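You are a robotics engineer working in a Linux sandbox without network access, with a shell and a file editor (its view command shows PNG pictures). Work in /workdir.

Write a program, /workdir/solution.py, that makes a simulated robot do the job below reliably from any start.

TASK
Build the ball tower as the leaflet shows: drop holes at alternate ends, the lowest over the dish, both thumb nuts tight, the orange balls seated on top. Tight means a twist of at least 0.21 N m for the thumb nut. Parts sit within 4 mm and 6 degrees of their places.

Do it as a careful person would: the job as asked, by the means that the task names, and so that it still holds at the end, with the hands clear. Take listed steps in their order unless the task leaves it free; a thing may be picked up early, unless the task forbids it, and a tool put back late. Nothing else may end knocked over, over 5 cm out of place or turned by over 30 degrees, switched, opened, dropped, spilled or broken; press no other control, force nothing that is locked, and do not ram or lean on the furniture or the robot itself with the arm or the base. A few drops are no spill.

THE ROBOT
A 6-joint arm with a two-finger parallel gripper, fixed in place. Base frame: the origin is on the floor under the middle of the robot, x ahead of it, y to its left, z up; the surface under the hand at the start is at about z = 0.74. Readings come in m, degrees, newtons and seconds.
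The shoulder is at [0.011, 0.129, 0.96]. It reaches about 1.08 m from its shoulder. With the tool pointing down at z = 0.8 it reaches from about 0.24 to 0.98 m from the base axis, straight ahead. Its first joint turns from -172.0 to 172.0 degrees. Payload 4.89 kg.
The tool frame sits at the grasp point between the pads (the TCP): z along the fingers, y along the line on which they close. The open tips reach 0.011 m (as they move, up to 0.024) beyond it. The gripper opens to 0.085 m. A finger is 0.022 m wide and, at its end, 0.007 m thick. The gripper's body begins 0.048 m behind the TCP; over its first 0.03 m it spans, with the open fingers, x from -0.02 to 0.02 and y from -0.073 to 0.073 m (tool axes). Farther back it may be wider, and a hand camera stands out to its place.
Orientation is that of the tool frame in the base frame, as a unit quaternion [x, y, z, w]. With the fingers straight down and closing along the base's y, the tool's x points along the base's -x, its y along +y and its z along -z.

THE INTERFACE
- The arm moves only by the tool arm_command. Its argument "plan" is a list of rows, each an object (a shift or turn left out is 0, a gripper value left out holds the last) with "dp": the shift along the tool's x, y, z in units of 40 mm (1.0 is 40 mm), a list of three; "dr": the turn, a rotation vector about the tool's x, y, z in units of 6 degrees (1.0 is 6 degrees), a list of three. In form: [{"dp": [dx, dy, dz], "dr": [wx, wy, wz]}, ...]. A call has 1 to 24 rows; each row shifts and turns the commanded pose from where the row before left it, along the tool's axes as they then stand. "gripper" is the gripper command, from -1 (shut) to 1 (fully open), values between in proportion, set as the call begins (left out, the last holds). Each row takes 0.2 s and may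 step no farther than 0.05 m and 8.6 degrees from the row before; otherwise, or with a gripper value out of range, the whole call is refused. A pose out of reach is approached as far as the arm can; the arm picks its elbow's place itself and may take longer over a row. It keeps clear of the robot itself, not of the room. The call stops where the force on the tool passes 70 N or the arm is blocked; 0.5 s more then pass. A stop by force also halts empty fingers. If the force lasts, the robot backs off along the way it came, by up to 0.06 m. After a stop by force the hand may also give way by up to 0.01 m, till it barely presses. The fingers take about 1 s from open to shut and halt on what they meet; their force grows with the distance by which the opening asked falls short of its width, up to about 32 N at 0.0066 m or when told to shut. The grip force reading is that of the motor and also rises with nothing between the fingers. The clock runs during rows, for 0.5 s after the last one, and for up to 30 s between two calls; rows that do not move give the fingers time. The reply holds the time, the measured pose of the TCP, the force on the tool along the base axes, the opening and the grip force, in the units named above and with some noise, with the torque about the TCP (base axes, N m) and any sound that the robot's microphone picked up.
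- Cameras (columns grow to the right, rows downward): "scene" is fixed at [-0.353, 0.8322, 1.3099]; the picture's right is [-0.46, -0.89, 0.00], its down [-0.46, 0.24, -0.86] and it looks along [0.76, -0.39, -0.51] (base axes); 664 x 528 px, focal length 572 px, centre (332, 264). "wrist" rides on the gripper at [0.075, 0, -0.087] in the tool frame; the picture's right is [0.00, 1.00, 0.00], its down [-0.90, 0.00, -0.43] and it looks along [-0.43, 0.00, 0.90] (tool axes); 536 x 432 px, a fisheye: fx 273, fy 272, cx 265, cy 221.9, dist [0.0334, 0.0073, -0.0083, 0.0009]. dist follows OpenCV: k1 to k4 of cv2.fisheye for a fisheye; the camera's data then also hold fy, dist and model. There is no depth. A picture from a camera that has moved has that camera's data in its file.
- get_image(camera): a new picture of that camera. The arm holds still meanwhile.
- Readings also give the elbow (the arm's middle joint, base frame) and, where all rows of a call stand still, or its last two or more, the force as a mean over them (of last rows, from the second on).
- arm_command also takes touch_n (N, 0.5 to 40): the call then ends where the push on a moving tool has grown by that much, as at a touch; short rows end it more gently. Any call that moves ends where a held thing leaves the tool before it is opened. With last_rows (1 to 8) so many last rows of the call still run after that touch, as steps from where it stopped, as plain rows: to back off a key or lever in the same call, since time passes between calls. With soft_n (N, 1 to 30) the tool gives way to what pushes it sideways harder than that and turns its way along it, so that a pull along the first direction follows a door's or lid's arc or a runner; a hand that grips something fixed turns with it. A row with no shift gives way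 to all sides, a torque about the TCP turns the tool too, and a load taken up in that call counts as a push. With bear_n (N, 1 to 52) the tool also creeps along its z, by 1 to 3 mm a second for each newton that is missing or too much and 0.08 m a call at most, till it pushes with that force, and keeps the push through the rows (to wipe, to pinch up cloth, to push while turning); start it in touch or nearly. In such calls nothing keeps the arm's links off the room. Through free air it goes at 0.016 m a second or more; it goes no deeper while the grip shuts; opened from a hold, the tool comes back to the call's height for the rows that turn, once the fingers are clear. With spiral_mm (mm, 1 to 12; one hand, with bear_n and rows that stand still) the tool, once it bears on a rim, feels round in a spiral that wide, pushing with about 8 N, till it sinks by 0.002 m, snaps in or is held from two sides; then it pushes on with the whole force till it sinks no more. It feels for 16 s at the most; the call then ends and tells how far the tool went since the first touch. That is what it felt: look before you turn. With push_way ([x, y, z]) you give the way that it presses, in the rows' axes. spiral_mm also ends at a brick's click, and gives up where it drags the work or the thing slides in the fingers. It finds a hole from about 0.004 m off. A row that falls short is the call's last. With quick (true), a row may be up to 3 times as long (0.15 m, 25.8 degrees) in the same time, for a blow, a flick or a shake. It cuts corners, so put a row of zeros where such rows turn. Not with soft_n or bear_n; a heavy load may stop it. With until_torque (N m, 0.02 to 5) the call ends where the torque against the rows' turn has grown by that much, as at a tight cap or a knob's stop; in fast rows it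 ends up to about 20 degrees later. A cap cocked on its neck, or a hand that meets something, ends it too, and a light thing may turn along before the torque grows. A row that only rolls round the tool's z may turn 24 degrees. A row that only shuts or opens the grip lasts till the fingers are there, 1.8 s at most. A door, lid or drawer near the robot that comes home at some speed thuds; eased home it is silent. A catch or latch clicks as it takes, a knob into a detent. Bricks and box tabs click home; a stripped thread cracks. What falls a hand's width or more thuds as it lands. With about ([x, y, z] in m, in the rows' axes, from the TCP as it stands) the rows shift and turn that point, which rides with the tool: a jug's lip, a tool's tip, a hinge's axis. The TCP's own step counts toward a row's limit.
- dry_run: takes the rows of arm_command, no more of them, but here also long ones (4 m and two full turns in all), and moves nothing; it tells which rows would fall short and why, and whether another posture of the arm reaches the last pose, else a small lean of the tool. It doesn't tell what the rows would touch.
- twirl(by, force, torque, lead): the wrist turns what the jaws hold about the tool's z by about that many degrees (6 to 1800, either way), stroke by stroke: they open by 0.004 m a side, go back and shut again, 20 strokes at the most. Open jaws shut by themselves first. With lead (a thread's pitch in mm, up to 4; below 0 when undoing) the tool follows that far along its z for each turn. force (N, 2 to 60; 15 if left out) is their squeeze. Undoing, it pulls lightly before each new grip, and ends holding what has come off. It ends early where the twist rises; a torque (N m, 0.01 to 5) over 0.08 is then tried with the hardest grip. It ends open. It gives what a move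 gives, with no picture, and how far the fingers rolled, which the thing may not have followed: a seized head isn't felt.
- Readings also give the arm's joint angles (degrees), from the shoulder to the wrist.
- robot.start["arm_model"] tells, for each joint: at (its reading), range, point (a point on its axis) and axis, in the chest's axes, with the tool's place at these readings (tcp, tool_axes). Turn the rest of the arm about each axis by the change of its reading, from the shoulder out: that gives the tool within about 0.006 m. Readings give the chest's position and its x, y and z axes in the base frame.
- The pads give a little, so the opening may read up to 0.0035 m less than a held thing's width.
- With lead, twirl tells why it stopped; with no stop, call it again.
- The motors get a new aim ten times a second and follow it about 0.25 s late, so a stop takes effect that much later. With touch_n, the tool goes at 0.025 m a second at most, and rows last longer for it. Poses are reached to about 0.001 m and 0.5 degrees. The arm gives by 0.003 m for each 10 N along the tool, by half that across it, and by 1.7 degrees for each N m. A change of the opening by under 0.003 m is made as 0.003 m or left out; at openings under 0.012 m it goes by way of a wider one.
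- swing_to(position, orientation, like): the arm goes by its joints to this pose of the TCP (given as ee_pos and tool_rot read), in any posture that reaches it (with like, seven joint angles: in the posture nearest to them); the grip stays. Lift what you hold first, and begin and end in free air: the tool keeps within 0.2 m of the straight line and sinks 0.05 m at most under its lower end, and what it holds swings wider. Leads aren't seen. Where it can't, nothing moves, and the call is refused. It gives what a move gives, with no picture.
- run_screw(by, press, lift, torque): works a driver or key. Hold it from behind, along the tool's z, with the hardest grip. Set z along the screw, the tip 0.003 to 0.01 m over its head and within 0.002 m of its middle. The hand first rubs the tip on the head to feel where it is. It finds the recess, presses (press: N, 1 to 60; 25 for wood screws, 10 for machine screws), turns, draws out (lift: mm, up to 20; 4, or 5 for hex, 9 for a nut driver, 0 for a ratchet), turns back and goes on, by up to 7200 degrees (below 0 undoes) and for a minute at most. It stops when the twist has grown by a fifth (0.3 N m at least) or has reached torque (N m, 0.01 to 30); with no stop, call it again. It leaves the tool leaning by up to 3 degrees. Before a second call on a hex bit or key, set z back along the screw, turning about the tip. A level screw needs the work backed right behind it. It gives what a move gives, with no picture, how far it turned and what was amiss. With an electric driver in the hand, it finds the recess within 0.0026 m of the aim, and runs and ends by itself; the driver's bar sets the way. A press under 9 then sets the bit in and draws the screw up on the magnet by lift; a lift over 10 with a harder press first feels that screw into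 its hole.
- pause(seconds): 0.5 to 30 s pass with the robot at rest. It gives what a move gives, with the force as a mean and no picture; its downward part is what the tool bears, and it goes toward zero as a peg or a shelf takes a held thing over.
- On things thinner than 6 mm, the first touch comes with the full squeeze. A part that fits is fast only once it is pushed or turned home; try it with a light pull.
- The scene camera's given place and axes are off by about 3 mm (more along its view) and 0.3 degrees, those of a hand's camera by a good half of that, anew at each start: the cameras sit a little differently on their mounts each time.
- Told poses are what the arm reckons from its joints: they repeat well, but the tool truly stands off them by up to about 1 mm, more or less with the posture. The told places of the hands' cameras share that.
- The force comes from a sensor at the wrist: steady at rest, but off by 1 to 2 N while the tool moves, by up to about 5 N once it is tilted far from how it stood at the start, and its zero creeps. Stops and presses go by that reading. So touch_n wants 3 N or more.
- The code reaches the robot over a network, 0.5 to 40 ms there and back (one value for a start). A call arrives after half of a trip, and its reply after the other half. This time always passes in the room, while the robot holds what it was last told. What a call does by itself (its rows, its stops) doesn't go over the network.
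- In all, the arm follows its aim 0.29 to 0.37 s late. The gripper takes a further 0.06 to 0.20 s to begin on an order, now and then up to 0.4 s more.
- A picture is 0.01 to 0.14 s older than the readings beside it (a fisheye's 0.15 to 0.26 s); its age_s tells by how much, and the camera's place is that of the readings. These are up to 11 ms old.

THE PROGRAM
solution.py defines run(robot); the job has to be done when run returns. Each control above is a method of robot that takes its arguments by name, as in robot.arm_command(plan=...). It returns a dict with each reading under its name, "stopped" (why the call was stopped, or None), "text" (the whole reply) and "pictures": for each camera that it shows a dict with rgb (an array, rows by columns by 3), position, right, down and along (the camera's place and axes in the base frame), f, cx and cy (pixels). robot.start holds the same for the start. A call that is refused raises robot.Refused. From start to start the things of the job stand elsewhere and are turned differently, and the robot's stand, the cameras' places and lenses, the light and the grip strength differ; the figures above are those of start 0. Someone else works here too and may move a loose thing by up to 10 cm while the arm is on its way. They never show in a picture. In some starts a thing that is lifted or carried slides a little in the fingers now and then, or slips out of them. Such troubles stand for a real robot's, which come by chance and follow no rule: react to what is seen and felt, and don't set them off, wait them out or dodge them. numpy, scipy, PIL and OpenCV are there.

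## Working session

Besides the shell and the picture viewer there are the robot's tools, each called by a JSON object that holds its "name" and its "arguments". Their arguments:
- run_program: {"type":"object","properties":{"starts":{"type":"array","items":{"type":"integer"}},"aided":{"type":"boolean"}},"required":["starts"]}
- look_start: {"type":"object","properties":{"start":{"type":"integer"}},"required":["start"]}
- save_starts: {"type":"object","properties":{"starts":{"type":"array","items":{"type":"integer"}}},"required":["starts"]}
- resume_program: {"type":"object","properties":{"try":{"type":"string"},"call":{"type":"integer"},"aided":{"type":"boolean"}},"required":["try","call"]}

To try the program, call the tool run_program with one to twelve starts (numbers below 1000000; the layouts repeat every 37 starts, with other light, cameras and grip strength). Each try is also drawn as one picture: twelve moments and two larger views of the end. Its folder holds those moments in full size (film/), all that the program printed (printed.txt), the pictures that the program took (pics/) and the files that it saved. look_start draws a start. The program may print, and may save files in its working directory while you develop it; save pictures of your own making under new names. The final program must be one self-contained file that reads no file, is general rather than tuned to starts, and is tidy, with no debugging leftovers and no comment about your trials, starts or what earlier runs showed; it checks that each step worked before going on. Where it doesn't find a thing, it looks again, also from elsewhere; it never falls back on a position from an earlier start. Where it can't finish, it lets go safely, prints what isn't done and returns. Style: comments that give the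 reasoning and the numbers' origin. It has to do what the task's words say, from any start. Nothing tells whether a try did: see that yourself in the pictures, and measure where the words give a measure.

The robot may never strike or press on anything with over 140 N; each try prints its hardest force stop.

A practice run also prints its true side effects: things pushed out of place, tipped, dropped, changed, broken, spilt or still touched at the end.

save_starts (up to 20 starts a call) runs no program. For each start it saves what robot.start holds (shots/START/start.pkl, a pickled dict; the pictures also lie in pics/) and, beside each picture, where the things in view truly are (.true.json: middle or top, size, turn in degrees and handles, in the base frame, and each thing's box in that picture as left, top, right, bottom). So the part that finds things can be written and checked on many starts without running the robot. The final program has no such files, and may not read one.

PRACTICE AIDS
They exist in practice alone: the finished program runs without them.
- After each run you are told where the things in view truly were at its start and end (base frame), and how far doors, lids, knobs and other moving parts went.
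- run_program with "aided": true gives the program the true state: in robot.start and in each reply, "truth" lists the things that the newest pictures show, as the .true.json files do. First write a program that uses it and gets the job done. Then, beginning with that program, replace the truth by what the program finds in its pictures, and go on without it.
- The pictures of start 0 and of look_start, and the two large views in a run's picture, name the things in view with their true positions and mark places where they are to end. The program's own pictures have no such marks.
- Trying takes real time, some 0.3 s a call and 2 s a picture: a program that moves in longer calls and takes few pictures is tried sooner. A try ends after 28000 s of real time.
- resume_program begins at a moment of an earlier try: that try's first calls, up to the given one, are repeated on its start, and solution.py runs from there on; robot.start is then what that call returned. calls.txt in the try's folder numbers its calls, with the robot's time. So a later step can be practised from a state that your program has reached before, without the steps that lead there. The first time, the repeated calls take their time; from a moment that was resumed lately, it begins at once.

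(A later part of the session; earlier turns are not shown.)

```bash
cd /workdir && cat src/e_bench.py src/f_work.py | head -420
```

```text
# --------------------------------------------------------------------------------------
# What lies where, and how the hand can get at it
# --------------------------------------------------------------------------------------

class Bench:
    """The base with what is built on it, the loose things, and a map of the other clutter."""

    def __init__(self, kin):
        self.kin, self.base, self.things = kin, None, []
        self.map = self.room_map = self.table_spots = None
        self.failed_grips, self.false_finds = [], []

    def note_clutter(self, views):
        """Whatever is not plain grey table and not a known thing counts as clutter."""
        self.map = top = TopView(views, TABLE + 0.008, 0.002)
        _, saturation, value = cv2.split(cv2.cvtColor(top.colour / top.table_colour(), cv2.COLOR_RGB2HSV))
        blocked = ndimage.binary_opening((np.abs(top.edges) > 0.7) | (saturation > 0.14) | (value > 1.5) | (value < 0.3))
        cells = np.argwhere(blocked)
        # Thin marks a little way from a known thing are its shadow's edge.
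        reach = np.where(ndimage.binary_opening(blocked, iterations=3)[blocked], 0.014, 0.035)
        for part in [self.base] + self.things:
            blocked[tuple(cells[part.solid().distance(top.place(cells)) < reach].T)] = False
        self.room_map = ndimage.distance_transform_edt(np.pad(~blocked[1:-1, 1:-1], 1)) * top.cell
        # Between the places where the kit lies there is sure to be table.
        leaflets = sorted((part for part in self.things if part.kind == "leaflet"), key=lambda part: np.linalg.norm(part.origin - self.base.origin))
        ends = [part.at(x * (part.kind in BOXES), 0, 0) for part in [self.base] + self.things for x in (-0.09, 0.09) if part not in leaflets[1:]]
        inside = np.zeros(blocked.shape, np.uint8)
        cv2.fillConvexPoly(inside, cv2.convexHull(top.index(np.array(ends))[:, ::-1].copy()), 1)
        self.table_spots = top.place(7 * np.argwhere(inside[::7, ::7])) * [1, 1, 0] + TABLE * UP

    def room(self, points):
        """Distance over the table from these points to the nearest clutter."""
        index = np.clip(self.map.index(points), 0, np.array(self.room_map.shape) - 1)
        return self.room_map[index[..., 0], index[..., 1]]

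    def solids(self, but=None):
        return [part.solid() for part in self.things if part is not but] + (self.base.solids() if self.base else [])

    def margin(self, points, solids):
        """Distance over the table from these points to anything at all."""
        low = points * [1, 1, 0] + (TABLE + 0.005) * UP
        return np.minimum.reduce([self.room(points)] + [solid.distance(low) for solid in solids])

    def free_spots(self, part, tilt=0.0):
        """Copies of a part that rest on bare table, no two alike; first those that are roomy, handy and near the part."""
        long = part.kind in BOXES
        yaws = np.arange(0, 180, 15) if long else np.zeros(1)
        along = np.linspace(-0.11, 0.11, 9)[:, None, None] * heading(yaws) * long
        margins = self.margin(self.table_spots[:, None, None] + along, self.solids(but=part)).min(1)
        # One that is put down on an edge needs room to tip over.
        margins -= part.band[0] / 2 + 0.012 * bool(tilt)
        roomy = 0.06 if tilt else 0.03
        radii = np.hypot(*(self.table_spots - self.kin.origin).T[:2])
        by_tower, way = (np.hypot(*(self.table_spots - other.centre).T[:2]) for other in (self.base, part))
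        costs = np.maximum(0, np.abs(radii - 0.6) - 0.12) + np.maximum(0, 0.25 - by_tower) + 0.6 * way
        costs = costs[:, None] / 0.1 + np.maximum(0, roomy - margins) / 0.008
        costs[margins < 0.008] = np.inf
        while np.isfinite(costs.min()):
            i, j = np.unravel_index(np.argmin(costs), costs.shape)
            near = np.linalg.norm(self.table_spots - self.table_spots[i], axis=1) < 0.04
            costs[np.ix_(near, np.abs(wrap(2 * (yaws - yaws[j]))) < 50)] = np.inf
            for flip in (0, 180)[:1 + long]:
                yield resting(part.kind, self.table_spots[i], yaws[j] + flip, tilt, name=part.name)

    def trouble(self, points, frames, gap, rise, solids):
        """For each hand pose, how tight it is to come down to it by rise: 0 is roomy, inf impossible."""
        balls = hand_balls(gap)
        centres = points[:, None] + np.einsum("nij,mj->nmi", frames, balls[:, :3])
        # The clutter is up to about 30 mm high.
        gaps = np.maximum(self.room(centres), centres[..., 2] - TABLE - 0.03) - balls[:, 3]
        # Where a finger tip would meet the table first, the part is let go that much above it.
        drop = np.maximum(0, TABLE - np.min(centres[..., 2] - balls[:, 3], 1))
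        cost, ups = np.where(drop < 0.003, 0.0, np.inf), way_up(frames)
        for height in np.linspace(0, rise, 4):
            alive = np.flatnonzero(np.isfinite(cost))
            q = self.kin.joints(points[alive] + height * ups[alive], frames[alive])
            reached = ~np.isnan(q[:, 0])
            cost[alive[~reached]] = np.inf
            alive, q = alive[reached], q[reached]
            hand, arm = clearance(self.kin, q, balls, solids)
            tight = 4 * np.maximum(0, 1 - hand / 0.008) ** 2 + 8 * np.maximum(0, 1 - arm / 0.025) ** 2
            # Stay off the last joint's stops and the stretched elbow, to leave room for corrections.
            tight += np.abs(q[:, 5]) / 400 + np.maximum(0, np.abs(q[:, 5]) - 150) / 15 + np.maximum(0, 22 - q[:, 2]) / 7
            cost[alive] = np.where((hand > 0.001) & (arm > 0.003), np.maximum(cost[alive], tight), np.inf)
        return cost + np.clip(1 - gaps.min(1) / 0.008, 0, 2) + drop / 0.001

    def best_pose(self, held, targets, gap, rise, but=None):
        """The target that is the least trouble to put the held part at, and that trouble."""
        costs = self.trouble(*hand_poses(held, targets), gap, rise, self.solids(but))
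        return targets[np.argmin(costs)], costs.min()


class Grip:
    """A way to hold a part: the hand's pose, its opening on the way down, and the width held."""

    def __init__(self, part, spot, frame, width, bite, opening, cost=0.0):
        self.part, self.frame, self.width, self.opening, self.cost = part, frame, width, opening, cost
        # The finger tips reach 5 mm past the spot, but their lowest corner, open or shut,
        # stays bite above what the part rests on.
        corners = np.array([(x, y * (gap / 2 + 0.007), tip_reach(gap))
                            for x in (-0.011, 0.011) for y in (-1, 1) for gap in (width, opening)])
        self.point = spot - (tip_reach(width) - 0.005) * frame[:, 2]
        too_deep = max(0, part.floor + bite - self.point[2] - np.min(corners @ frame[2]))
        # Leaning pads reach lowest with a corner, so that is brought toward the spot of a lying part.
        slope, up = frame[2, 0], way_up(frame)
        aside = slope * min(0.011, too_deep / max(slope ** 2, 1e-9)) * part.lying
        self.point += aside * frame[:, 0] + (too_deep - aside * slope) / up[2] * up
        self.held = part.in_tool(self.point, frame)
        self.spot = (spot - part.origin) @ part.frame

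    def is_like(self, other):
        return np.hypot(*(self.point - other.point)[:2]) < 0.012 and abs(self.frame[:, 1] @ other.frame[:, 1]) > 0.85


# How far above a part's underside the finger tips stay. On a spacer that clears the tray's
# pegs; on funnel and ball it clears the top bar once they are seated.
BITE = {"spacer": 0.012, "nut": 0.002, "dish": 0.003, "funnel": 0.013, "ball": 0.0045, "ramp": 0.002, "bar": 0.012,
        "base": 0.004}


def firm_grips(part):
    """Grips with the pads flat on the part's sides, so that it stays just as it lay."""
    if part.lying:
        return []
    leans = [0] if part.kind == "nut" else [0, 6, -6, 12, -12, 18, -18, 24, -24, 32, -32, 40, -40, 48, -48]
    if part.kind in ROUND:
        width = 2 * ROUND[part.kind][0]
        ways = [(azimuth, 0.0) for azimuth in range(0, 360, 15)]
    else:
        # Long parts are carried by their middle. The base is only dragged, so an end will do.
        offsets = (0, 0.11, -0.11) if part.kind == "base" else (-0.02, -0.035, -0.05, 0, 0.02, 0.035)
        width = BOXES[part.kind][1]
        ways = [(part.yaw + flip, sign * offset) for flip, sign in ((0, 1), (180, -1)) for offset in offsets]
    # The deeper a spacer sits in the fingers, the farther it may slide in them.
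    bites = [BITE[part.kind]] + [0.003] * int(part.kind == "spacer" and part.floor < TABLE + 0.002)
    return [Grip(part, part.at(offset, 0, 0), hand_frame(azimuth, lean), width, bite, min(width + play, OPEN),
                 abs(lean) / 12 + min(abs(offset) / 0.03, 2) + (play < 0.01) + bite / 0.01)
            for azimuth, offset in ways for lean in leans for play in (0.016, 0.007) for bite in bites]


def round_grips(part, tilt):
    """Grips across the band of a round part that is to be put down at this tilt. To stand it up, the hand
    leans by half the change toward the end that is to be the top, and then as far the other way."""
    axis, change = part.frame[:, 2], abs(part.tilt - tilt)
    ends = [part] + [resting("spacer", part.centre, bearing(-axis), 90, part.floor)] * part.rolled
    azimuths = range(0, 360, 15) if abs(axis[2]) > 0.996 else (bearing(axis), bearing(-axis))
    width, bite = part.band[0], 0.0015 if part.lying else BITE[part.kind]
    # A spacer is taken nearer its top. The camera is in the way of leaning far to its side.
    grips = [Grip(end, end.at(0, 0, (end.band[2] + 0.003 * part.rolled) * part.lying), hand_frame(azimuth, lean), width, bite,
                  width + play, abs(abs(lean + change / 13) - change / 2) / 15 + (play < 0.01))
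             for end in ends for azimuth in azimuths for play in (0.016, 0.007)
             for lean in (-65, -58, -52, -45, -38, -30, -20, -10, 0, 10, 20, 26, 32, 38, 45, 52)]
    # One that has rolled up against something can still be taken by its ends.
    return grips + [Grip(part, part.centre + offset * part.frame[:, 1], hand_frame(bearing(axis) + flip, lean), part.height, bite,
                         part.height + 0.012, 2 + abs(offset) / 0.005 + abs(lean) / 20) for flip in (90, -90) if part.rolled
                    for lean in (0, 20, -20, 40, -40) for offset in (0, 0.005, -0.005, 0.009, -0.009)]


def long_grips(part, leans, offsets):
    """Grips across a long part however it lies, with the hand tipped sideways if need be."""
    width, thickness, height = part.band
    grips = []
    for flip, lean, side in itertools.product((0, 180), leans, range(-48, 49, 3)):
        frame = hand_frame(part.yaw + flip, lean, side)
        up, near = way_up(frame), np.sign(way_up(frame) @ part.frame[:, 1])
        across, upward = np.abs([frame[:, 1], up] @ part.frame)[:, 1:]

        def pinch(places, middle, size, axis=0, bite=0.001, play=0.006, sink=0.008):
            """Adds grips at these places along the part, on a piece of its cross-section, along one of that piece's axes."""
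            span, corner = across @ size, (upward[1 - axis] * size[1 - axis] - upward[axis] * size[axis]) / 2
            # More askew than the piece's diagonal and 9 degrees for friction, the pads may roll it out.
            rolls = bearing([across[axis], across[1 - axis]]) > bearing([size[axis], size[1 - axis]]) + 9
            for x in places if across[axis] > 0.65 else ():
                grip = Grip(part, part.at(x, *middle) - sink * up, frame, min(span, size[axis]), bite, span + play)
                # How far the tips get past the lower of the two upper corners.
                past = corner - (grip.point + tip_reach(span) * frame[:, 2] - part.at(x, *middle)) @ up + 0.008 * abs(frame[2, 0])
                grip.cost = abs(lean) / 20 + abs(side) / 6 + abs(x) / 0.04 + max(0, 0.006 - past) / 0.001 + 10 * (1 - across[axis] + rolls)
                grips.extend([grip] * int(past > 0.002))

        pinch(offsets, (0, height), (width, thickness))
        if across[1] > 0.9:
            # One on its side is taken by its upper edge, so that the lower finger clears the table when it is tipped over.
            pinch(offsets, (near * (width / 2 - 0.008), height), (0.016, thickness), axis=1, bite=0.018)
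        # Where the upper finger cannot get past, it goes into the ramp's channel or the bar's big hole, and the two take the wall.
        elif part.kind == "ramp" and not part.lying and abs(side) > 6 and abs(lean) < 20:
            pinch((0, 0.03, 0.05), (near * 0.01375, 0.011), (0.0065, 0.008))
        elif part.kind == "bar" and not part.lying and abs(side) > 6 and abs(lean) < 35:
            # A leaning finger only fits into the hole with a corner.
            pinch((FUNNEL_X,), (near * 0.016, height), (0.004, thickness), play=0.015, sink=0.008 - 0.0004 * abs(lean))
    return grips


def loose_grips(part, tilt):
    """Grips that are only good for putting a part down elsewhere, at this tilt."""
    if part.kind in ROUND:
        return round_grips(part, tilt)
    return long_grips(part, range(-50, 51, 10), (0, 0.03, -0.03, 0.06, -0.06, 0.09, -0.09))


def end_grips(part):
    """Grips on a long part's end, with the fingers pointing in along it."""
    return [grip for grip in long_grips(part, (-58, -52, -45, -38, 38, 45, 52), (0.09, -0.09))
            if grip.spot[0] * (grip.frame[:, 2] @ part.frame[:, 0]) < 0]


def swing(held, spot):
    """Hand poses that bring a long part, held by one end and standing steeply on the other, down to a spot.
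    On the way the hand comes upright, and the part turns between the pads."""
    pads = np.array([0, 0, 0.017])
    end = np.sign((pads - held.origin) @ held.frame[:, 0])
    foot, axis = spot.at(-end * BOXES[spot.kind][0] / 2, 0, 0), -end * spot.frame[:, 1]
    point, frame = hand_pose(held, spot.moved(np.append(0 * UP, 75 * axis), foot))
    t = np.linspace(0, 1, 36)[:, None]
    frames = frame @ turn(t * turn_between(frame, hand_frame(bearing(np.cross(frame[:, 1], -UP)))))
    # It ends 12 mm short of the table; the rest goes by touch.
    return foot + turn(-72 * t * axis) @ (point + frame @ pads - foot) - frames @ pads, frames


def hand_poses(held, targets):
    """Where the hand has to be for the held part to be at each target."""
    frames = np.array([target.frame @ held.frame.T for target in targets])
    return np.array([target.origin for target in targets]) - frames @ held.origin, frames


def hand_pose(held, target):
    return [table[0] for table in hand_poses(held, [target])]


def turned_ways(target):
    """A round part is as well placed however it is turned about the upright."""
    if target.kind not in ROUND:
        return [target]
    return [target.moved(np.array([0, 0, 0, 0, 0, yaw])) for yaw in range(0, 360, 15)]


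def choose_grip(bench, part, grips, place_cost):
    """The least troublesome grip, counting what place_cost makes of it; None if none will do."""
    costs = np.array([grip.cost + 3.0 * sum(grip.is_like(other) for other in bench.failed_grips) for grip in grips])
    for opening in {grip.opening for grip in grips}:
        some = [i for i, grip in enumerate(grips) if grip.opening == opening]
        costs[some] += bench.trouble(np.array([grips[i].point for i in some]), np.array([grips[i].frame for i in some]),
                                     opening, HOVER, bench.solids(but=part))
    best, least = None, np.inf
    for i in np.argsort(costs)[:250]:
        if costs[i] < least:
            total = costs[i] + place_cost(grips[i].held, grips[i].opening)
            if total < least:
                best, least = grips[i], total
    return best


# --------------------------------------------------------------------------------------
# Looking, travelling, picking up and putting down
# --------------------------------------------------------------------------------------

class Worker:
    """The arm, its camera and what is known of the bench."""

    def __init__(self, robot):
        self.robot, self.arm = robot, Arm(robot)
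        self.kin, self.bench = self.arm.kin, Bench(self.arm.kin)
        self.mount = Mount(robot.start["pictures"]["wrist"], self.arm.p, self.arm.frame)
        self.held = self.grip = None        # the part in the fingers, in the tool's frame, and how

    def look(self):
        picture = self.robot.get_image(camera="wrist")["pictures"]["wrist"]
        return View(picture, self.arm.p, self.arm.gap, self.mount)

    def bulk(self, gap=None):
        """Balls that cover what the hand holds, and the hand while it goes from its opening to this one."""
        change = 0 if gap is None else gap - self.arm.gap
        balls = [ball for part_way in np.linspace(0, change, int(abs(change) / 0.02 + 1.9)) for ball in hand_balls(self.arm.gap + part_way)]
        if self.held and self.held.kind in ROUND:
            radius, height = ROUND[self.held.kind]
            balls.append([*self.held.centre, np.hypot(radius, height / 2)])
        elif self.held:
            balls += [[*self.held.at(x, 0, self.held.height / 2), 0.021] for x in np.linspace(-0.108, 0.108, 11)]
        return np.array(balls)

    def check_hold(self):
        """The pads give by up to 3.5 mm; fingers that are closer than that hold nothing."""
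        if self.held and self.arm.gap < max(self.grip.width - 0.0045, self.grip.width / 2):
            name, self.held = self.held.name, None
            say(self, 'LOST at', self.arm.p, end=' ')
            raise Mishap("the %s is not in the fingers" % name)

    def move(self, point, frame=None, **options):
        """In a straight line. False if it ended at a touch."""
        arrived = self.arm.line(point, frame, **options)
        if self.held and not arrived:
            self.arm.wait(2)
        self.check_hold()
        return arrived

    def follow(self, path, **options):
        if not self.arm.through(path, **options):
            why = self.arm.stopped
            self.arm.wait(2)
            self.check_hold()
            raise Mishap("the arm was " + why)

    def carry_low(self, point, frame):
        """Carries the held part just above the things on the table, to a pose or to a roomy place near it.

        Should it slip out there, it lands gently and the right way up.
        """
        arm, bench = self.arm, self.bench
        balls, solids, ends = self.bulk(), bench.solids(), np.array([arm.q, self.kin.joints(point, frame)[0]])
        middle, length = frame @ self.held.centre, frame @ self.held.frame[:, 0] * (self.held.kind in BOXES)
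        spots = np.vstack([bench.table_spots - middle, arm.p]) * [1, 1, 0] + arm.p[2] * UP
        under = spots + middle + np.linspace(-0.11, 0.11, 5)[:, None, None] * length
        costs = (np.linalg.norm((spots - point)[:, :2], axis=1) + 0.2 * np.linalg.norm(spots - arm.p, axis=1)
                 + 2 * np.maximum(0, 0.04 - bench.margin(under, solids).min(0))
                 + 3 * np.maximum(0, 0.08 - bench.margin(under, [bench.base.solid()]).min(0)))
        goals = [point] * int(point[2] < TRAVEL - 0.15)
        while len(goals) < 25 and costs.min() < costs[-1] - 0.02:
            goals.append(spots[np.argmin(costs)])
            costs[:-1][np.linalg.norm(spots[:-1] - goals[-1], axis=1) < 0.035] = np.inf
        for goal in goals:
            for path in level_paths(self.kin, arm.p, arm.frame, goal, frame):
                # The clutter's height is not known for sure, so the way does not lead over it.
                points, frames = self.kin.pose(path)
                centres = points[:, None] + np.einsum("nij,mj->nmi", frames, balls[:, :3])
                room = np.min(bench.room(centres) - balls[:, 3] + np.maximum(0, centres[..., 2] - TABLE - 0.1), 1)
                if (room.min() >= min(0, room[0]) and is_clear(self.kin, path, balls, solids, ends)
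                        and route(self.kin, path[-1], ends[1], balls, solids)):
                    say(self, 'low', round(1000 * np.linalg.norm(goal - arm.p)), round(1000 * np.hypot(*(goal - point)[:2])), end=' ')
                    return self.follow(path, step=0.021 if self.held.kind == "ball" else 0.042)

    def travel(self, point, frame, gap=None, still=3):
        """To a pose by a clear way. False if there is none."""
        arm, goal = self.arm, self.kin.joints(point, frame)[0]
        if np.isnan(goal[0]):
            return False
        if self.held and arm.p[2] < TRAVEL - 0.15:
            self.carry_low(point, frame)
        stops = route(self.kin, arm.q, goal, self.bulk(gap), self.bench.solids())
        if stops is None:
            return False
        for q in stops:
            if q is goal or np.abs(q - goal).max() > 1 and np.abs(q - arm.q).max() > 1:
                self.follow(joint_line(arm.q, q), still=still * (q is goal), gap=gap)
        self.check_hold()
        return True

    def go(self, point, frame, **options):
        if not self.travel(point, frame, **options):
            raise Mishap("there is no clear way to %s" % np.round(point, 2))

    def view_from(self, point, frame):
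        """A list with the picture from this pose, or an empty one if the hand cannot get there."""
        gap = None if self.held else OPEN
        roomy = np.min(clearance(self.kin, self.kin.joints(point, frame), self.bulk(gap), self.bench.solids())) > 0.012
        if not (roomy and self.travel(point, frame, gap=gap)):
            return []
        view = self.look()
        return [view.without(self.held.carried(view.tcp, view.frame).solid()) if self.held else view]

    def view_over(self, radius, azimuth):
        return self.view_from(self.kin.at(radius, azimuth, TRAVEL), hand_frame(azimuth + 180))

    def sweep(self, rings):
        """Pictures from above, on arcs round the robot that face where the scene camera is aimed."""
        scene = self.robot.start["pictures"]["scene"]
        middle = self.kin.polar(scene["position"] + scene["along"] * (0.85 - scene["position"][2]) / scene["along"][2])[1]
        return [view for radius, azimuths in rings for azimuth in middle + np.array(azimuths)
                for view in self.view_over(radius, azimuth)]

    def views_about(self, part, distances, tips=(0,)):
        """Pictures of a part from its four sides, each from the first of these distances that will do.
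        To get near a part that is far off, the hand is tipped to point outward."""
        outward, views = self.kin.polar(part.centre)[1], []
        for azimuth in sorted(part.yaw + np.arange(4) * 90, key=lambda azimuth: wrap(azimuth - 180 - outward)):
            frames = [turn(-tip * heading(outward + 90)) @ hand_frame(azimuth) for tip in tips]
            tries = (self.view_from(part.centre - frame @ [0.02, 0, distance], frame) for distance in distances for frame in frames)
            views += next(filter(None, tries), [])
        return views

    def views_of_base(self):
        return self.views_about(self.bench.base, (0.274, 0.3))

    def views_round(self, point):
        """Three pictures of the table about a point."""
        radius, azimuth = self.kin.polar(point)
        radius = np.clip(radius, 0.42, 0.8)
        places = [(radius, azimuth - 4 / radius), (radius - 0.1, azimuth), (radius, azimuth + 4 / radius)]
        return [view for place in places for view in self.view_over(*place)]

    def survey(self):
        """Finds the kit, and on the way how the camera really sits on the hand."""
        bench = self.bench
        self.move([*self.arm.p[:2], TRAVEL])
        views = []
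        for rings in SWEEPS:
            views += self.sweep(rings)
            # Till the mount is known, two views do not agree, so each thing is fitted in one.
            large = find({"leaflet": 2, "base": 1, "board": 1, "ramp": 4, "bar": 1}, views, [], agreeing=1)
            if {"base", "leaflet"} <= {part.kind for part in large}:
                break
        if not any(part.kind == "base" for part in large):
            raise Failed("the tower's base is nowhere to be seen")
        bench.base = Tower(next(part for part in large if part.kind == "base"))
        bench.things = [part for part in large if part.kind != "base"]
        rolled = self.views_of_base()
        calibrate([(part, steepest(views, part.centre, 4) + steepest(rolled, part.centre, 4))
                   for part in large if part.kind != "leaflet"], self.mount)
        views += rolled
        bench.base = fit(bench.base, steepest(views, bench.base.centre, 4))
        bench.things = find({**KIT, "base": 0, "leaflet": 2, "board": 1}, views, [bench.base])
        bench.note_clutter(views)

    def find_base(self):
        """Looks for the base where it was, else about that place, else all over the bench. Gives the pictures."""
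        bench = self.bench
        views = self.views_of_base()
        for look_further in (lambda: [], lambda: self.views_round(bench.base.origin), lambda: self.sweep(SWEEPS[0])):
            views += look_further()
            tower = find_tower(bench.base, views) if views else None
```

```bash
cd /workdir && cat src/e_bench.py src/f_work.py | tail -n +421
```

```text
            say(self, 'tower', tower and (tower.match, (tower.origin - bench.base.origin) * 1000), end=' ')
            if tower and tower.match > 0.5:
                bench.base = tower
                return views
        raise Failed("the tower's base is nowhere to be seen")

    def inspect(self, guess):
        """The fallen part that this is taken for, as it shows from close by; None if it is no such part."""
        if any(np.linalg.norm(guess.centre - other.centre) < 0.02 and guess.match < other.match + 0.15
               for other in self.bench.false_finds if other.kind == guess.kind):
            return None
        views = self.views_about(guess, (0.08, 0.13, 0.2, 0.3)[guess.kind in BOXES:], (0, 15, 30, 45))
        if not views:
            return None
        part = identify(guess, views)
        if part.match < 0.5 and (guess.rolled or part.rolled):
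            part = fit_streak(guess if guess.rolled else part, views)
        say(self, 'inspect', guess.name, guess.centre * 1000, round(guess.tilt), guess.match, len(views), '->', part and (part.centre * 1000, round(part.tilt), round(part.match, 2)))
        # White things and balls show their outlines the least well.
        if part.match > (0.2 if part.rolled else 0.31 if part.kind in ("dish", "funnel", "ball") else 0.4):
            return part
        if self.bench.room(guess.centre) < 0.012:
            self.bench.false_finds.append(guess)
        return None

    def review(self, views):
        """Forgets the parts that these pictures show to be gone, and looks for all that are missing."""
        bench, base = self.bench, self.bench.base
        past_tower = [view.without(base.stack_solid()) for view in views]
        for part in list(bench.things):
            seen_in = [view for view in steepest(past_tower, part.centre) if unit(view.eye - part.centre)[2] > 0.85]
            if part.kind in KIT and len(seen_in) == 3 and refit(part, seen_in).match < 0.35:
                say(self, 'gone', part.name, refit(part, seen_in).match)
                bench.things.remove(part)
        # What is not on the table may have fallen onto the base or onto another part.
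        for on_top, kind in itertools.product((False, True), KIT if views else ()):
            known = bench.things + base.parts() + [base]
            missing = KIT[kind] - sum(part.kind == kind for part in known)
            if missing > 0 and (kind in ROUND or not on_top):
                supports = [part for part in known if on_top and part.kind in KIT and part.kind in BOXES and not part.lying]
                finds = find({kind: missing + 2}, views if on_top else past_tower, known, supports=supports, fallen=True)
                # One on a rod is not loose, and what lies amid the clutter is most likely part of that.
                finds = [part for part in finds if min(rod.distance(part.centre) for rod in base.solids()[:2]) > 0]
                finds.sort(key=lambda part: bench.room(part.centre) < 0.006)
                say(self, 'missing', kind, missing, [(p.centre * 1000, round(p.tilt), round(p.match, 2), round(bench.room(p.centre) * 1000)) for p in finds])
                bench.things += itertools.islice(filter(None, map(self.inspect, finds)), missing)

    def loose(self, name):
        """The loose parts of this name; if none is known, the bench is searched."""
        for rings in [None] + SWEEPS:
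            if rings:
                self.review(self.sweep(rings))
            parts = [part for part in self.bench.things if part.name == name]
            if parts:
                return parts
        raise Failed("no %s is to be seen" % name)

    def fit_held(self, view, just_taken=False, caught=False):
        """Measures how the part sits in the fingers now: it may have slid down, or swung about the pads."""
        rest = self.held.carried(view.tcp, view.frame)
        pads, closing, up = view.tcp + 0.015 * view.frame[:, 2], view.frame[:, 1], way_up(view.frame)
        axes = np.array([np.cross(closing, up), closing, up])

        # A small part that was taken upright hangs in balance, so it only swings when it is pushed.
        small = rest.kind in ROUND
        swings = caught or not small or self.grip.part.lying

        def fitted(guess, across, down):
            turns = [[1.0], [3.0 if swings else 0.5], [0.5]] * axes
            return fit(guess, [view], block_diag([[across], [0.001], [down]] * axes, turns), pivot=pads)

        # One picture does not tell how far off a small part is. Just taken, it may sit a little beside
        # where it was thought to; any more than that, and any later change, is a slide.
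        best = fitted(rest, 0.002, 0.0001)
        if not (small and just_taken and best.match > 0.6 and np.linalg.norm(best.centre - rest.centre) < 0.0018):
            best = fitted(rest, *((0.0001, 0.004) if small else (0.005, 0.0015)))
        if best.match < 0.6:
            # A part that was gripped askew may also have turned square to the pads.
            face = rest.frame[:, 2 if small else 1 + np.argmin(np.abs(closing @ rest.frame)[1:])]
            skew = np.degrees(np.arcsin(face @ closing)) * unit(np.cross(closing, face))
            squares = (0, 1) if 3 < np.linalg.norm(skew) < 45 else (0,)
            angles = (0, 6, -6, 13, -13, 21, -21) if swings else (0,)
            for square, sink, swung in itertools.product(squares, (0, 0.004, 0.008, 0.013, -0.006, -0.013), angles):
                guess = rest.moved(np.append(-sink * up, swung * closing + square * skew), pads)
                other = fitted(guess, 0.0005 if small else 0.005, 0.003)
                best = other if other.match > best.match + 0.08 else best
        say(self, 'held', best.match, (best.centre - rest.centre) @ view.frame * 1000, turn_between(rest.frame, best.frame) @ self.held.frame.T, end=' ')
        self.held = best.in_tool(view.tcp, view.frame)
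        return best

    def take(self, part, grip):
        """Picks a part up and lifts it clear of the table."""
        arm, up = self.arm, way_up(grip.frame)
        self.go(grip.point + HOVER * up, grip.frame, gap=grip.opening)
        views = [self.look()]
        seen = refit(grip.part, views)
        if part.rolled and seen.match < 0.5:
            # Seen aslant, a lying spacer has no gleam, only a faint outline.
            seen = fit(grip.part, views)
        self.bench.things.remove(part)
        say(self, 'take', part.name, round(part.tilt), np.degrees(np.arcsin(grip.frame[2, :2])).round(), seen.match, (seen.centre - part.centre)[:2] * 1000, end=' ')
        if seen.match < (0.2 if part.rolled else 0.3 if part.lying else 0.4):
            raise Mishap("the %s is not where it was" % part.name)
        point, frame = hand_pose(grip.held, seen)
        self.bench.failed_grips.append(grip)
        if not self.move(point, frame, step=0.005, touch_n=7) and arm.p[2] > point[2] + 0.002:
            raise Mishap("the fingers came down on something beside the %s" % part.name)
        # Asked for 10 mm less than the width, the fingers press with their full force.
        arm.wait(4, gap=max(0, grip.width - 0.01))
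        self.grip, self.held = grip, seen.in_tool(arm.p, arm.frame)
        self.held.origin[1] -= self.held.at(grip.spot)[1]
        say(self, 'gap', arm.gap * 1000, arm.reply['grasp_force'], end=' ')
        self.move(point + HOVER * np.append(up[:2], 1), step=0.012, still=3)
        self.bench.failed_grips.pop()
        self.fit_held(self.look(), just_taken=True)

    def let_go(self, rise):
        self.held = None
        self.arm.wait(4, gap=self.grip.opening)
        self.move(self.arm.p + rise * way_up(self.arm.frame), step=0.015, still=3)

    def touch_down(self, point, frame):
        """Brings the held part down on the table, which it should meet with the hand at this pose."""
        arm, bench = self.arm, self.bench
        self.go(point + HOVER * way_up(frame), frame)
        self.move(point + 0.015 * UP, frame, step=0.008, touch_n=7)
        self.move(point - 0.006 * UP, frame, step=0.004, touch_n=4)
        say(self, 'put', (arm.p[2] - point[2]) * 1000)
        if arm.p[2] > point[2] + 0.009:
            bench.table_spots = bench.table_spots[np.hypot(*(bench.table_spots - point).T[:2]) > 0.06]
            raise Mishap("something is in the way of putting the %s down" % self.held.name)

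    def put_down(self, spots):
        """Puts the held part on the table, at one of these spots."""
        spot, _ = self.bench.best_pose(self.held, spots, self.grip.opening, HOVER)
        self.touch_down(*hand_pose(self.held, spot))
        self.let_go(HOVER)
        if spot.lying:
            self.review(self.views_round(spot.centre))
        else:
            self.bench.things.append(spot)

    def turn_over(self, part, spots):
        """Turns a long part that lies on its back end over end, onto one of these spots. False if there is no room."""
        arm, bench = self.arm, self.bench

        def troubles(held, gap):
            ways = [swing(held, spot) for spot in spots]
            return [bench.trouble(points[::7], frames[::7], gap, HOVER, bench.solids(but=part)).max() for points, frames in ways]

        grip = choose_grip(bench, part, end_grips(part), lambda held, gap: min(troubles(held, gap), default=np.inf))
        if grip:
            self.take(part, grip)
            spot = spots[np.argmin(troubles(self.held, grip.opening))]
            points, frames = swing(self.held, spot)
            self.touch_down(points[0], frames[0])
            arm.follow(points[1:] + np.linspace(1, 0, len(points) - 1)[:, None] * (arm.p - points[0]), frames[1:])
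            say(self, 'swung', arm.stopped, arm.force, arm.gap * 1000, end=' ')
            self.move(arm.p - 0.035 * UP, step=0.004, touch_n=7)
            say(self, (arm.p[2] - points[-1, 2]) * 1000)
            self.let_go(HOVER)
            self.review(self.views_round(spot.centre))
        return grip is not None

    def bring_near(self, parts, grip_for):
        """Stands one of these parts on a spot where grip_for finds a grip for it.

        Where the hand cannot turn a lying one that far, or it is too hemmed in, it is first put down halfway:
        a round part on its side, a long one on an edge from which it tips flat. The bar would not stay
        on its legs that way, so it is tipped onto its back.
        """
        bench = self.bench
        for halfway, part in itertools.product((False, True), parts):
            on_back = part.kind in BOXES and abs(part.tilt) > 135
            tilts = (180,) if on_back else {"ramp": (45, -45), "bar": (135, -135)}.get(part.kind, (90,)) * part.lying
            tilts = tilts if halfway else (0,)
            usable = (spot for tilt in tilts for spot in itertools.islice(bench.free_spots(part, tilt), 8 if halfway else 40)
                      if halfway or grip_for(spot))
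            spots = [way for spot in itertools.islice(usable, 4 if part.kind in ROUND else 16) for way in turned_ways(spot)]
            if on_back and not halfway:
                if self.turn_over(part, spots):
                    return
            elif spots:
                grip = choose_grip(bench, part, loose_grips(part, spots[0].tilt),
                                   lambda held, gap: bench.best_pose(held, spots, gap, HOVER, but=part)[1])
                if grip:
                    self.take(part, grip)
                    self.put_down(spots)
                    return
        raise Failed("the %s lies where the hand cannot get at it" % parts[0].name)
```

```bash
cd /workdir && cat src/g_build.py src/z_run.py
```

```text
# --------------------------------------------------------------------------------------
# The steps of the leaflet
# --------------------------------------------------------------------------------------

def leaflet_places():
    """Where each part belongs, in the base's own frame and in the leaflet's order."""
    level = BOXES["base"][2]
    places = [Part("dish", [DROP_X, 0, level])]
    for count, name in enumerate(RAMPS):
        places += [Part("spacer", [x, 0, level]) for x in (-ROD_X, ROD_X)]
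        level += ROUND["spacer"][1]
        places.append(Part("ramp", [0, 0, level], turn([0, 0, 180 * count]), name))
        level += BOXES["ramp"][2]
    places.append(Part("bar", [0, 0, level]))
    level += BOXES["bar"][2]
    places += [Part("nut", [x, 0, level]) for x in (-ROD_X, ROD_X)]
    places += [Part("ball", [x, 0, level - 0.004]) for x in SEATS_X]
    return places + [Part("funnel", [FUNNEL_X, 0, level - 0.008])]


# How well a part's outline has to match for it to count as in its place.
SEEN = {"dish": 0.5, "spacer": 0.36, "ramp": 0.5, "bar": 0.5, "nut": 0.36, "ball": 0.4, "funnel": 0.52}


def raised(place, height):
    """The same place, with the part's underside at this height above the floor."""
    return Part(place.kind, [*place.origin[:2], height - TABLE], place.frame, place.name)


class Builder(Worker):
    """Builds the tower. Places are parts given in the base's own frame, so they follow the base."""

    def target(self, place):
        return place.carried(self.bench.base.origin, self.bench.base.frame)

    def pose(self, place, up=0.0):
        """Where the hand has to be for the held part to be so far above its place."""
        point, frame = hand_pose(self.held, self.target(place))
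        return point + up * UP, frame

    def height_over(self, place):
        return self.arm.p[2] - self.pose(place)[0][2]

    def fetch(self, place, rise):
        """Takes a part for this place. Gives the place, turned to suit the arm."""
        bench, targets = self.bench, turned_ways(self.target(place))

        def grip_for(part):
            return choose_grip(bench, part, firm_grips(part), lambda held, gap: bench.best_pose(held, targets, gap, rise)[1])

        for _ in range(7):
            parts = sorted(self.loose(place.name), key=lambda part: (part.lying, self.kin.polar(part.origin)[0]))
            # One that has fallen onto the tower would be built in under the next level.
            parts = [part for part in parts if floor_under(part.centre, [bench.base]) > TABLE] or parts
            for part in parts:
                grip = grip_for(part)
                if grip:
                    self.take(part, grip)
                    return bench.best_pose(self.held, targets, grip.opening, rise)[0].in_tool(bench.base.origin, bench.base.frame)
            self.bring_near(parts, grip_for)
        raise Failed("the %s cannot be gripped so that it can be built in" % place.name)

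    def sight(self, place, up):
        """Measures the held part and the tower in the same pictures, so that the camera's errors cancel."""
        views = []
        # A long part would hide the rods, so it is held to one side of them and then to the other.
        for aside in (0.045, -0.045) if place.kind in BOXES else (0,):
            point, frame = self.pose(place, up)
            if self.travel(point + aside * frame[:, 1], frame):
                view = self.look()
                views.append(view.without(self.fit_held(view).solid()))
        if not views:
            raise Mishap("there is no clear way to the tower with the %s" % place.name)
        base = fit(self.bench.base, views)
        say(self, 'sight', base.match, (base.origin - self.bench.base.origin)[:2] * 1000, end=' ')
        if base.match < 0.47:
            raise Mishap("the base is not where it was")
        if place.kind in ("spacer", "ramp", "bar", "nut"):
            base.rods_only = True
            base = fit(base, views, ON_TABLE * [[0.03], [0.03], [0.01]], (2.5, 1.5, 1.5))
            say(self, base.match, end=' ')
            base.rods_only = False
        self.bench.base = base

    def settle(self, point, frame):
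        """Puts the hand within 0.35 mm of a pose, or as near as it will go.

        The arm steps on a grid of 1 mm and 0.5 degrees. A short detour with the tool
        turned shifts that grid, so each return ends with another error.
        """
        arm = self.arm
        self.move(point, frame, step=0.011, still=2)
        for count in range(8):
            twist = turn_between(frame, arm.frame)[2] * (self.held.kind in BOXES)
            if np.hypot(*(arm.p - point)[:2]) + ROD_X * abs(np.radians(twist)) < 0.00035 + 0.00004 * count:
                break
            first, second = turn(3 * heading(137 * count)), turn(3 * heading(137 * count + 90))
            arm.follow([point + 0.012 * UP, point + 0.012 * UP, point + 0.003 * UP, point],
                       [first @ frame, second @ frame, frame, frame], still=2)
        self.check_hold()
        say(self, 'settle', count, (arm.p - point)[:2] * 1000, twist, end=' ')

    def wriggle(self, down):
        """Presses the part down a little while its holes are drawn round and across the rods."""
        arm, steps = self.arm, np.arange(1, 17)
        points = arm.p + 0.001 * heading(45 * steps) * (steps < 16)[:, None] - down * np.minimum(1, steps / 8)[:, None] * UP
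        twists = 0.5 * np.sin(np.radians(112.5 * steps)) * (self.held.kind in BOXES)
        arm.follow(points, turn(twists[:, None] * UP) @ arm.frame, still=2)
        self.check_hold()

    def ease(self, free_force):
        """Steps away from whatever presses on the part's side. The holes have 1 mm of play."""
        for _ in range(4):
            push = (self.arm.force - free_force) * [1, 1, 0]
            if np.linalg.norm(push) < 1.2:
                break
            self.move(self.arm.p + 0.001 * unit(push), still=3)
            say(self, 'ease', self.arm.force - free_force, end=' ')

    def lift_level(self):
        """Lifts the part 3 mm off what it has caught on, and gives the height of that.

        Caught at one end, a part swings in the fingers, so it is levelled about its higher end.
        """
        arm = self.arm
        arm.wait(2)
        held = self.fit_held(self.look(), caught=True)
        caught = held.at(np.copysign(ROD_X, held.frame[2, 0]) * (held.kind in BOXES), 0, 0)
        spin = turn(np.degrees(np.cross(held.frame[:, 2], UP)))
        self.move(caught + spin @ (arm.p - caught) + 0.003 * UP, spin @ arm.frame, step=0.004, still=3)
        say(self, 'level', np.degrees(np.cross(held.frame[:, 2], UP)), (caught[2] - ROD_TOP) * 1000, end=' ')
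        return caught[2]

    def work_down(self, place, mouth):
        """Lowers a part to its place, and frees it where it catches. False if it will not go in."""
        arm, seat = self.arm, self.target(place).origin[2]
        line, frame, free_force = arm.p, arm.frame, arm.force
        # Ledges are passed wriggling. Long parts always catch on the step below the thread, so it is one.
        ledges, catches = [THREAD_END] * (place.kind in BOXES), 0
        while catches < 7:
            # Rows drift by the error of the tool's axes, so the way is taken in stages of 40 mm.
            height = seat + self.height_over(place)
            ahead = [ledge + 0.002 for ledge in ledges if height - 0.04 < ledge < height - 0.001]
            goal = max(ahead + [height - 0.04, seat - 0.003])
            arrived = self.move([*line[:2], arm.p[2] + goal - height], frame, step=0.004, touch_n=6, still=3)
            say(self, '\n   down', self.height_over(place) * 1000, arm.force - free_force, arrived, end=' ')
            if self.height_over(place) < 0.003:
                return True
            if arrived and np.hypot(*(arm.force - free_force)[:2]) > 1.2:
                self.ease(free_force)
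                line = arm.p
            # Under more than a light load the rods only sway along with a wriggle.
            for _ in range(2 if ahead and arrived else 0):
                if (arm.force - free_force)[2] < 4:
                    self.wriggle(0.002)
            if not arrived or (arm.force - free_force)[2] > 4:
                catches += 1
                if self.lift_level() > mouth - 0.005:
                    if mouth in ledges:
                        break
                    ledges.append(mouth)
                self.ease(free_force)
                line, frame = arm.p, arm.frame
        return False

    def thread(self, place, mouth=ROD_TOP):
        """Brings the held part down over the rods, or into a hole whose mouth is at this height."""
        arm, over = self.arm, raised(place, mouth)
        for offset in SEARCH:
            self.sight(over, 0.034)
            point, frame = self.pose(over, 0.005)
            self.settle(point + offset @ [np.cross(UP, frame[:, 1]), frame[:, 1]], frame)
            if self.work_down(place, mouth):
                return
            self.move([*arm.p[:2], point[2] + 0.03], step=0.005)
        raise Mishap("the %s does not go in" % place.name)

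    def add_threaded(self, place):
        """A spacer, ramp or bar."""
        if place.kind == "spacer":
            # The palm would meet the rod's top, so a spacer slides the rest of the way by itself.
            place = raised(place, ROD_TOP - 0.062)
        rise = ROD_TOP - self.target(place).origin[2] + 0.025
        self.thread(self.fetch(place, rise))
        self.let_go(rise)

    def add_funnel(self, place):
        self.thread(self.fetch(place, 0.045), TABLE + self.bench.base.stack)
        self.let_go(0.045)

    def add_loose(self, place):
        """The dish or a ball: lowered till it rests."""
        rise = max(0.04, ROD_TOP + 0.02 - self.target(place).origin[2])
        place = self.fetch(place, rise)
        self.sight(place, rise)
        self.move(*self.pose(place, 0.016), step=0.005, touch_n=7, still=2)
        self.move(*self.pose(place, -0.006), step=0.002, touch_n=3.5, still=2)
        say(self, 'rest', self.height_over(place) * 1000)
        self.let_go(rise)

    def add_nut(self, place):
        """The nut slides over the rod's tip down to the thread, and is twirled from there."""
        arm = self.arm
        self.thread(self.fetch(raised(place, THREAD_START), 0.018))
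        # The pads centre the nut one way; the other way it is where it was last seen in them.
        nut = Part("nut", [*(arm.p + self.held.centre[0] * arm.frame[:, 0])[:2], THREAD_START])
        self.held = None
        arm.wait(3, gap=self.grip.opening)
        self.tighten(place, nut)

    def tighten(self, place, nut):
        """Twirls a nut that is on its rod till it is tight. The open fingers are round it or above it."""
        arm = self.arm
        # Twirling turns about the tool's axis, so that has to be the rod's.
        grip = Grip(nut, nut.origin, hand_frame(bearing(arm.frame[:, 0])), self.grip.width, 0.005, self.grip.opening)
        self.move(grip.point, grip.frame, step=0.005, touch_n=7, still=2)
        seated = grip.point[2] + self.target(place).origin[2] - nut.origin[2]
        # The pads slip at about 0.3 N m, so the last tries ask for little more than is needed.
        for torque in (0.26, 0.26, 0.26, 0.26, 0.235, 0.22, 0.215):
            lead = np.clip((arm.p[2] - seated) * 1000 / 3, 0.01, PITCH)
            arm.note(self.robot.twirl(by=1080, force=30, torque=torque, lead=float(lead)))
            say(self, '\n  twirl', arm.reply["fingers rolled"], (arm.p[2] - seated) * 1000, arm.stopped, end=' ')
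            if arm.stopped:
                break
        tight = "torque asked" in (arm.stopped or "")
        self.let_go(0.04)
        if not tight:
            raise Mishap("a thumb nut does not come tight")

    def finish_nut(self, place, views):
        """Tightens a nut that these pictures show on its rod. False if there is none."""
        heights = np.linspace(self.target(place).origin[2], THREAD_START, 4)
        nut = max((self.seen_at(raised(place, height), views) for height in heights), key=lambda nut: nut.match)
        say(self, 'on rod', nut.match, nut.origin[2] * 1000)
        if nut.match < SEEN["nut"]:
            return False
        nut.origin[:2] = self.target(place).origin[:2]
        self.grip = choose_grip(self.bench, nut, firm_grips(nut), lambda held, gap: 0)
        if self.grip is None:
            raise Failed("the hand cannot get at a thumb nut on its rod")
        self.go(self.grip.point + 0.04 * UP, self.grip.frame, gap=self.grip.opening)
        self.tighten(place, nut)
        return self.is_seated(place, [self.look()])

    def seen_at(self, place, views):
        """The part of this place as the pictures show it. If it is not within 3.5 mm, it does not match."""
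        target = self.target(place)
        target.shape = "nut on rod" if place.kind == "nut" else place.kind
        seen = fit(target, views)
        say(self, '%.2f/%.1f' % (seen.match, np.linalg.norm(seen.origin - target.origin) * 1000), end=' ')
        seen.match *= np.linalg.norm(seen.origin - target.origin) < 0.0035
        return seen

    def is_seated(self, place, views):
        """Whether any of these pictures shows the part in its place."""
        say(self, '\n SEATED', place.name, end=' ')
        seated = any(self.seen_at(place, [view]).match > SEEN[place.kind] for view in views)
        say(self, '')
        return seated

    def add(self, place):
        {"spacer": self.add_threaded, "ramp": self.add_threaded, "bar": self.add_threaded,
         "nut": self.add_nut, "funnel": self.add_funnel}.get(place.kind, self.add_loose)(place)
        if not self.is_seated(place, [self.look()]):
            raise Mishap("the %s is not to be seen in its place" % place.name)

    def bring_base_in(self):
        """Nuts are twirled with the hand upright, which it cannot be beyond 0.865 m. So a base that
        stands too far off is drawn nearer, by less than the 5 cm that things may move."""
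        arm, bench, base = self.arm, self.bench, self.bench.base

        def far_rod(tower):
            return max(self.kin.polar(tower.at(x, 0, 0))[0] for x in (-ROD_X, ROD_X))

        def margin(change):
            edges = np.vstack([base.moved(t * change).at(base_outline(UP)[:, :3]) for t in (0.5, 1)])
            return bench.margin(edges, [part.solid() for part in bench.things]).min()

        if far_rod(base) < 0.866 or base.built:
            return
        azimuth = self.kin.polar(base.origin)[1]
        changes = [np.append(-pull * heading(azimuth + skew), [0, 0, spin])
                   for pull in (0.03, 0.037, 0.044) for skew in range(-40, 41, 10) for spin in range(-20, 21, 5)]
        change = min(changes, key=lambda change: far_rod(base.moved(change)) + abs(change[5]) / 1000
                     + 10 * max(0, 0.004 - margin(change)))
        say(self, 'base', change * [1000, 1000, 1, 1, 1, 1], margin(change), far_rod(base.moved(change)))
        goal = base.moved(change)
        others = [part.solid() for part in bench.things]
        grip = choose_grip(bench, base, firm_grips(base),
                           lambda held, gap: bench.trouble(*hand_poses(held, [goal]), gap, 0.12, others + goal.solids())[0])
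        if grip is None:
            raise Failed("the base stands too far off, and the hand cannot get at it")
        self.go(grip.point + 0.12 * UP, grip.frame, gap=OPEN)
        bench.base = fit(base, [self.look()])
        point, frame = hand_pose(grip.held, bench.base)
        if bench.base.match < 0.4 or not self.move(point, frame, step=0.005, touch_n=7):
            raise Mishap("the base is not where it was")
        arm.wait(4, gap=grip.width - 0.007)
        self.move(*hand_pose(grip.held, goal), step=0.004, still=2)
        arm.wait(4, gap=OPEN)
        self.move(arm.p + 0.12 * UP, step=0.015, still=3)
        bench.base = goal
        self.find_base()
        say(self, 'base', bench.base.match, (bench.base.origin - goal.origin) * 1000)

    def get_clear(self):
        """Straight up: off the rods, or away from the things on the table."""
        arm, base = self.arm, self.bench.base
        if not self.held:
            arm.wait(3, gap=max(arm.gap, self.grip.opening if self.grip else 0))
        by_tower = base and np.hypot(*(arm.p - base.origin)[:2]) < 0.14
        arm.line([*arm.p[:2], max(arm.p[2], ROD_TOP + 0.06 if by_tower else TABLE + 0.1)], step=0.01, still=2)

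    def empty_hand(self):
        """Puts the held part down upright if that can be done, else as it was found."""
        if self.held:
            part = self.held.carried(self.arm.p, self.arm.frame)
            for tilt in (0, self.grip.part.tilt):
                spots = [way for spot in itertools.islice(self.bench.free_spots(part, tilt), 10) for way in turned_ways(spot)]
                if spots and self.bench.best_pose(self.held, spots, self.grip.opening, HOVER)[1] < np.inf:
                    return self.put_down(spots)
            raise Failed("there is no room to put the %s down" % part.name)

    def recover(self, place):
        """Gets the hand clear and empty and looks at the bench anew. True if the part is in place after all."""
        bench, spot = self.bench, self.arm.p
        self.get_clear()
        views = self.find_base()
        self.empty_hand()
        self.review(views + self.views_round(spot))
        bench.things = [part for part in bench.things if np.linalg.norm(part.origin - self.target(place).origin) > 0.004]
        if sum(part.kind == place.kind for part in bench.things + bench.base.built) == KIT[place.kind]:
            return False
        return self.finish_nut(place, views) if place.kind == "nut" else self.is_seated(place, views)

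    def build_in(self, place):
        for attempt in range(8):
            try:
                if not (attempt and self.recover(place)):
                    self.bring_base_in()
                    self.add(place)
                self.bench.base.built.append(place)
                return
            except (Mishap, self.robot.Refused) as mishap:
                print("Trying again, since %s." % mishap)
                say(self, "MISHAP")
        raise Failed("the %s could not be built in" % place.name)

    def missing(self):
        """The places of the leaflet that are still to be filled."""
        built = self.bench.base.built if self.bench.base else []
        return [place for place in leaflet_places() if not any(np.allclose(place.origin, done.origin) for done in built)]

    def build(self):
        for _ in range(3):
            for place in self.missing():
                self.build_in(place)
            # What only rests on top may have been brushed off since it was put there.
            views, base = self.find_base(), self.bench.base
            base.built = [place for place in base.built if place.kind not in ("ball", "funnel") or self.is_seated(place, views)]
            if not self.missing():
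                return
        raise Failed("a part does not stay on top of the tower")

    def withdraw(self):
        """Puts down what is still in the fingers, and takes the hand up and away."""
        for _ in range(3):
            try:
                self.get_clear()
                self.empty_hand()
                self.go(self.kin.at(0.45, self.kin.polar(self.arm.p)[1], TRAVEL + 0.06), self.arm.frame)
                return
            except (Failed, self.robot.Refused):
                continue


def run(robot):
    builder = Builder(robot)
    try:
        builder.survey()
        builder.build()
        outcome = "The tower is built."
    except Exception as reason:         # whatever the fault, the hand still has to let go and get clear
        outcome = "Stopped: %s. Not built in: %s." % (reason, ", ".join(place.name for place in builder.missing()))
    builder.withdraw()
    print(outcome)
```

```bash
cd /workdir && (time timeout 550 python3 mock.py 22 23 27 34) 2>&1 | tail -20
```

```text
Traceback (most recent call last):
  File "/workdir/mock.py", line 57, in <module>
    for s in (map(int,sys.argv[1:]) if sys.argv[1:] else sorted(allsurveys(),key=lambda s:s%37)): play(s)
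                                                                                                  ~~~~^^^
  File "/workdir/mock.py", line 33, in play
    Vs,F=survey_data(s); st=pickle.load(open(f'shots/{s%37}/start.pkl','rb')); r=Fake(st); w=Builder(r); r.w=w; r.low=[]; w.now='start'
         ~~~~~~~~~~~^^^
  File "/workdir/off.py", line 85, in survey_data
    f=allsurveys()[s]; V,mount=rawviews(f); m,F=found(f); mount.set(m); return [v for v in V if v.tag in 'sb'],F
      ~~~~~~~~~~~~^^^
KeyError: 22

real	0m0.769s
user	0m0.849s
sys	0m0.069s
```

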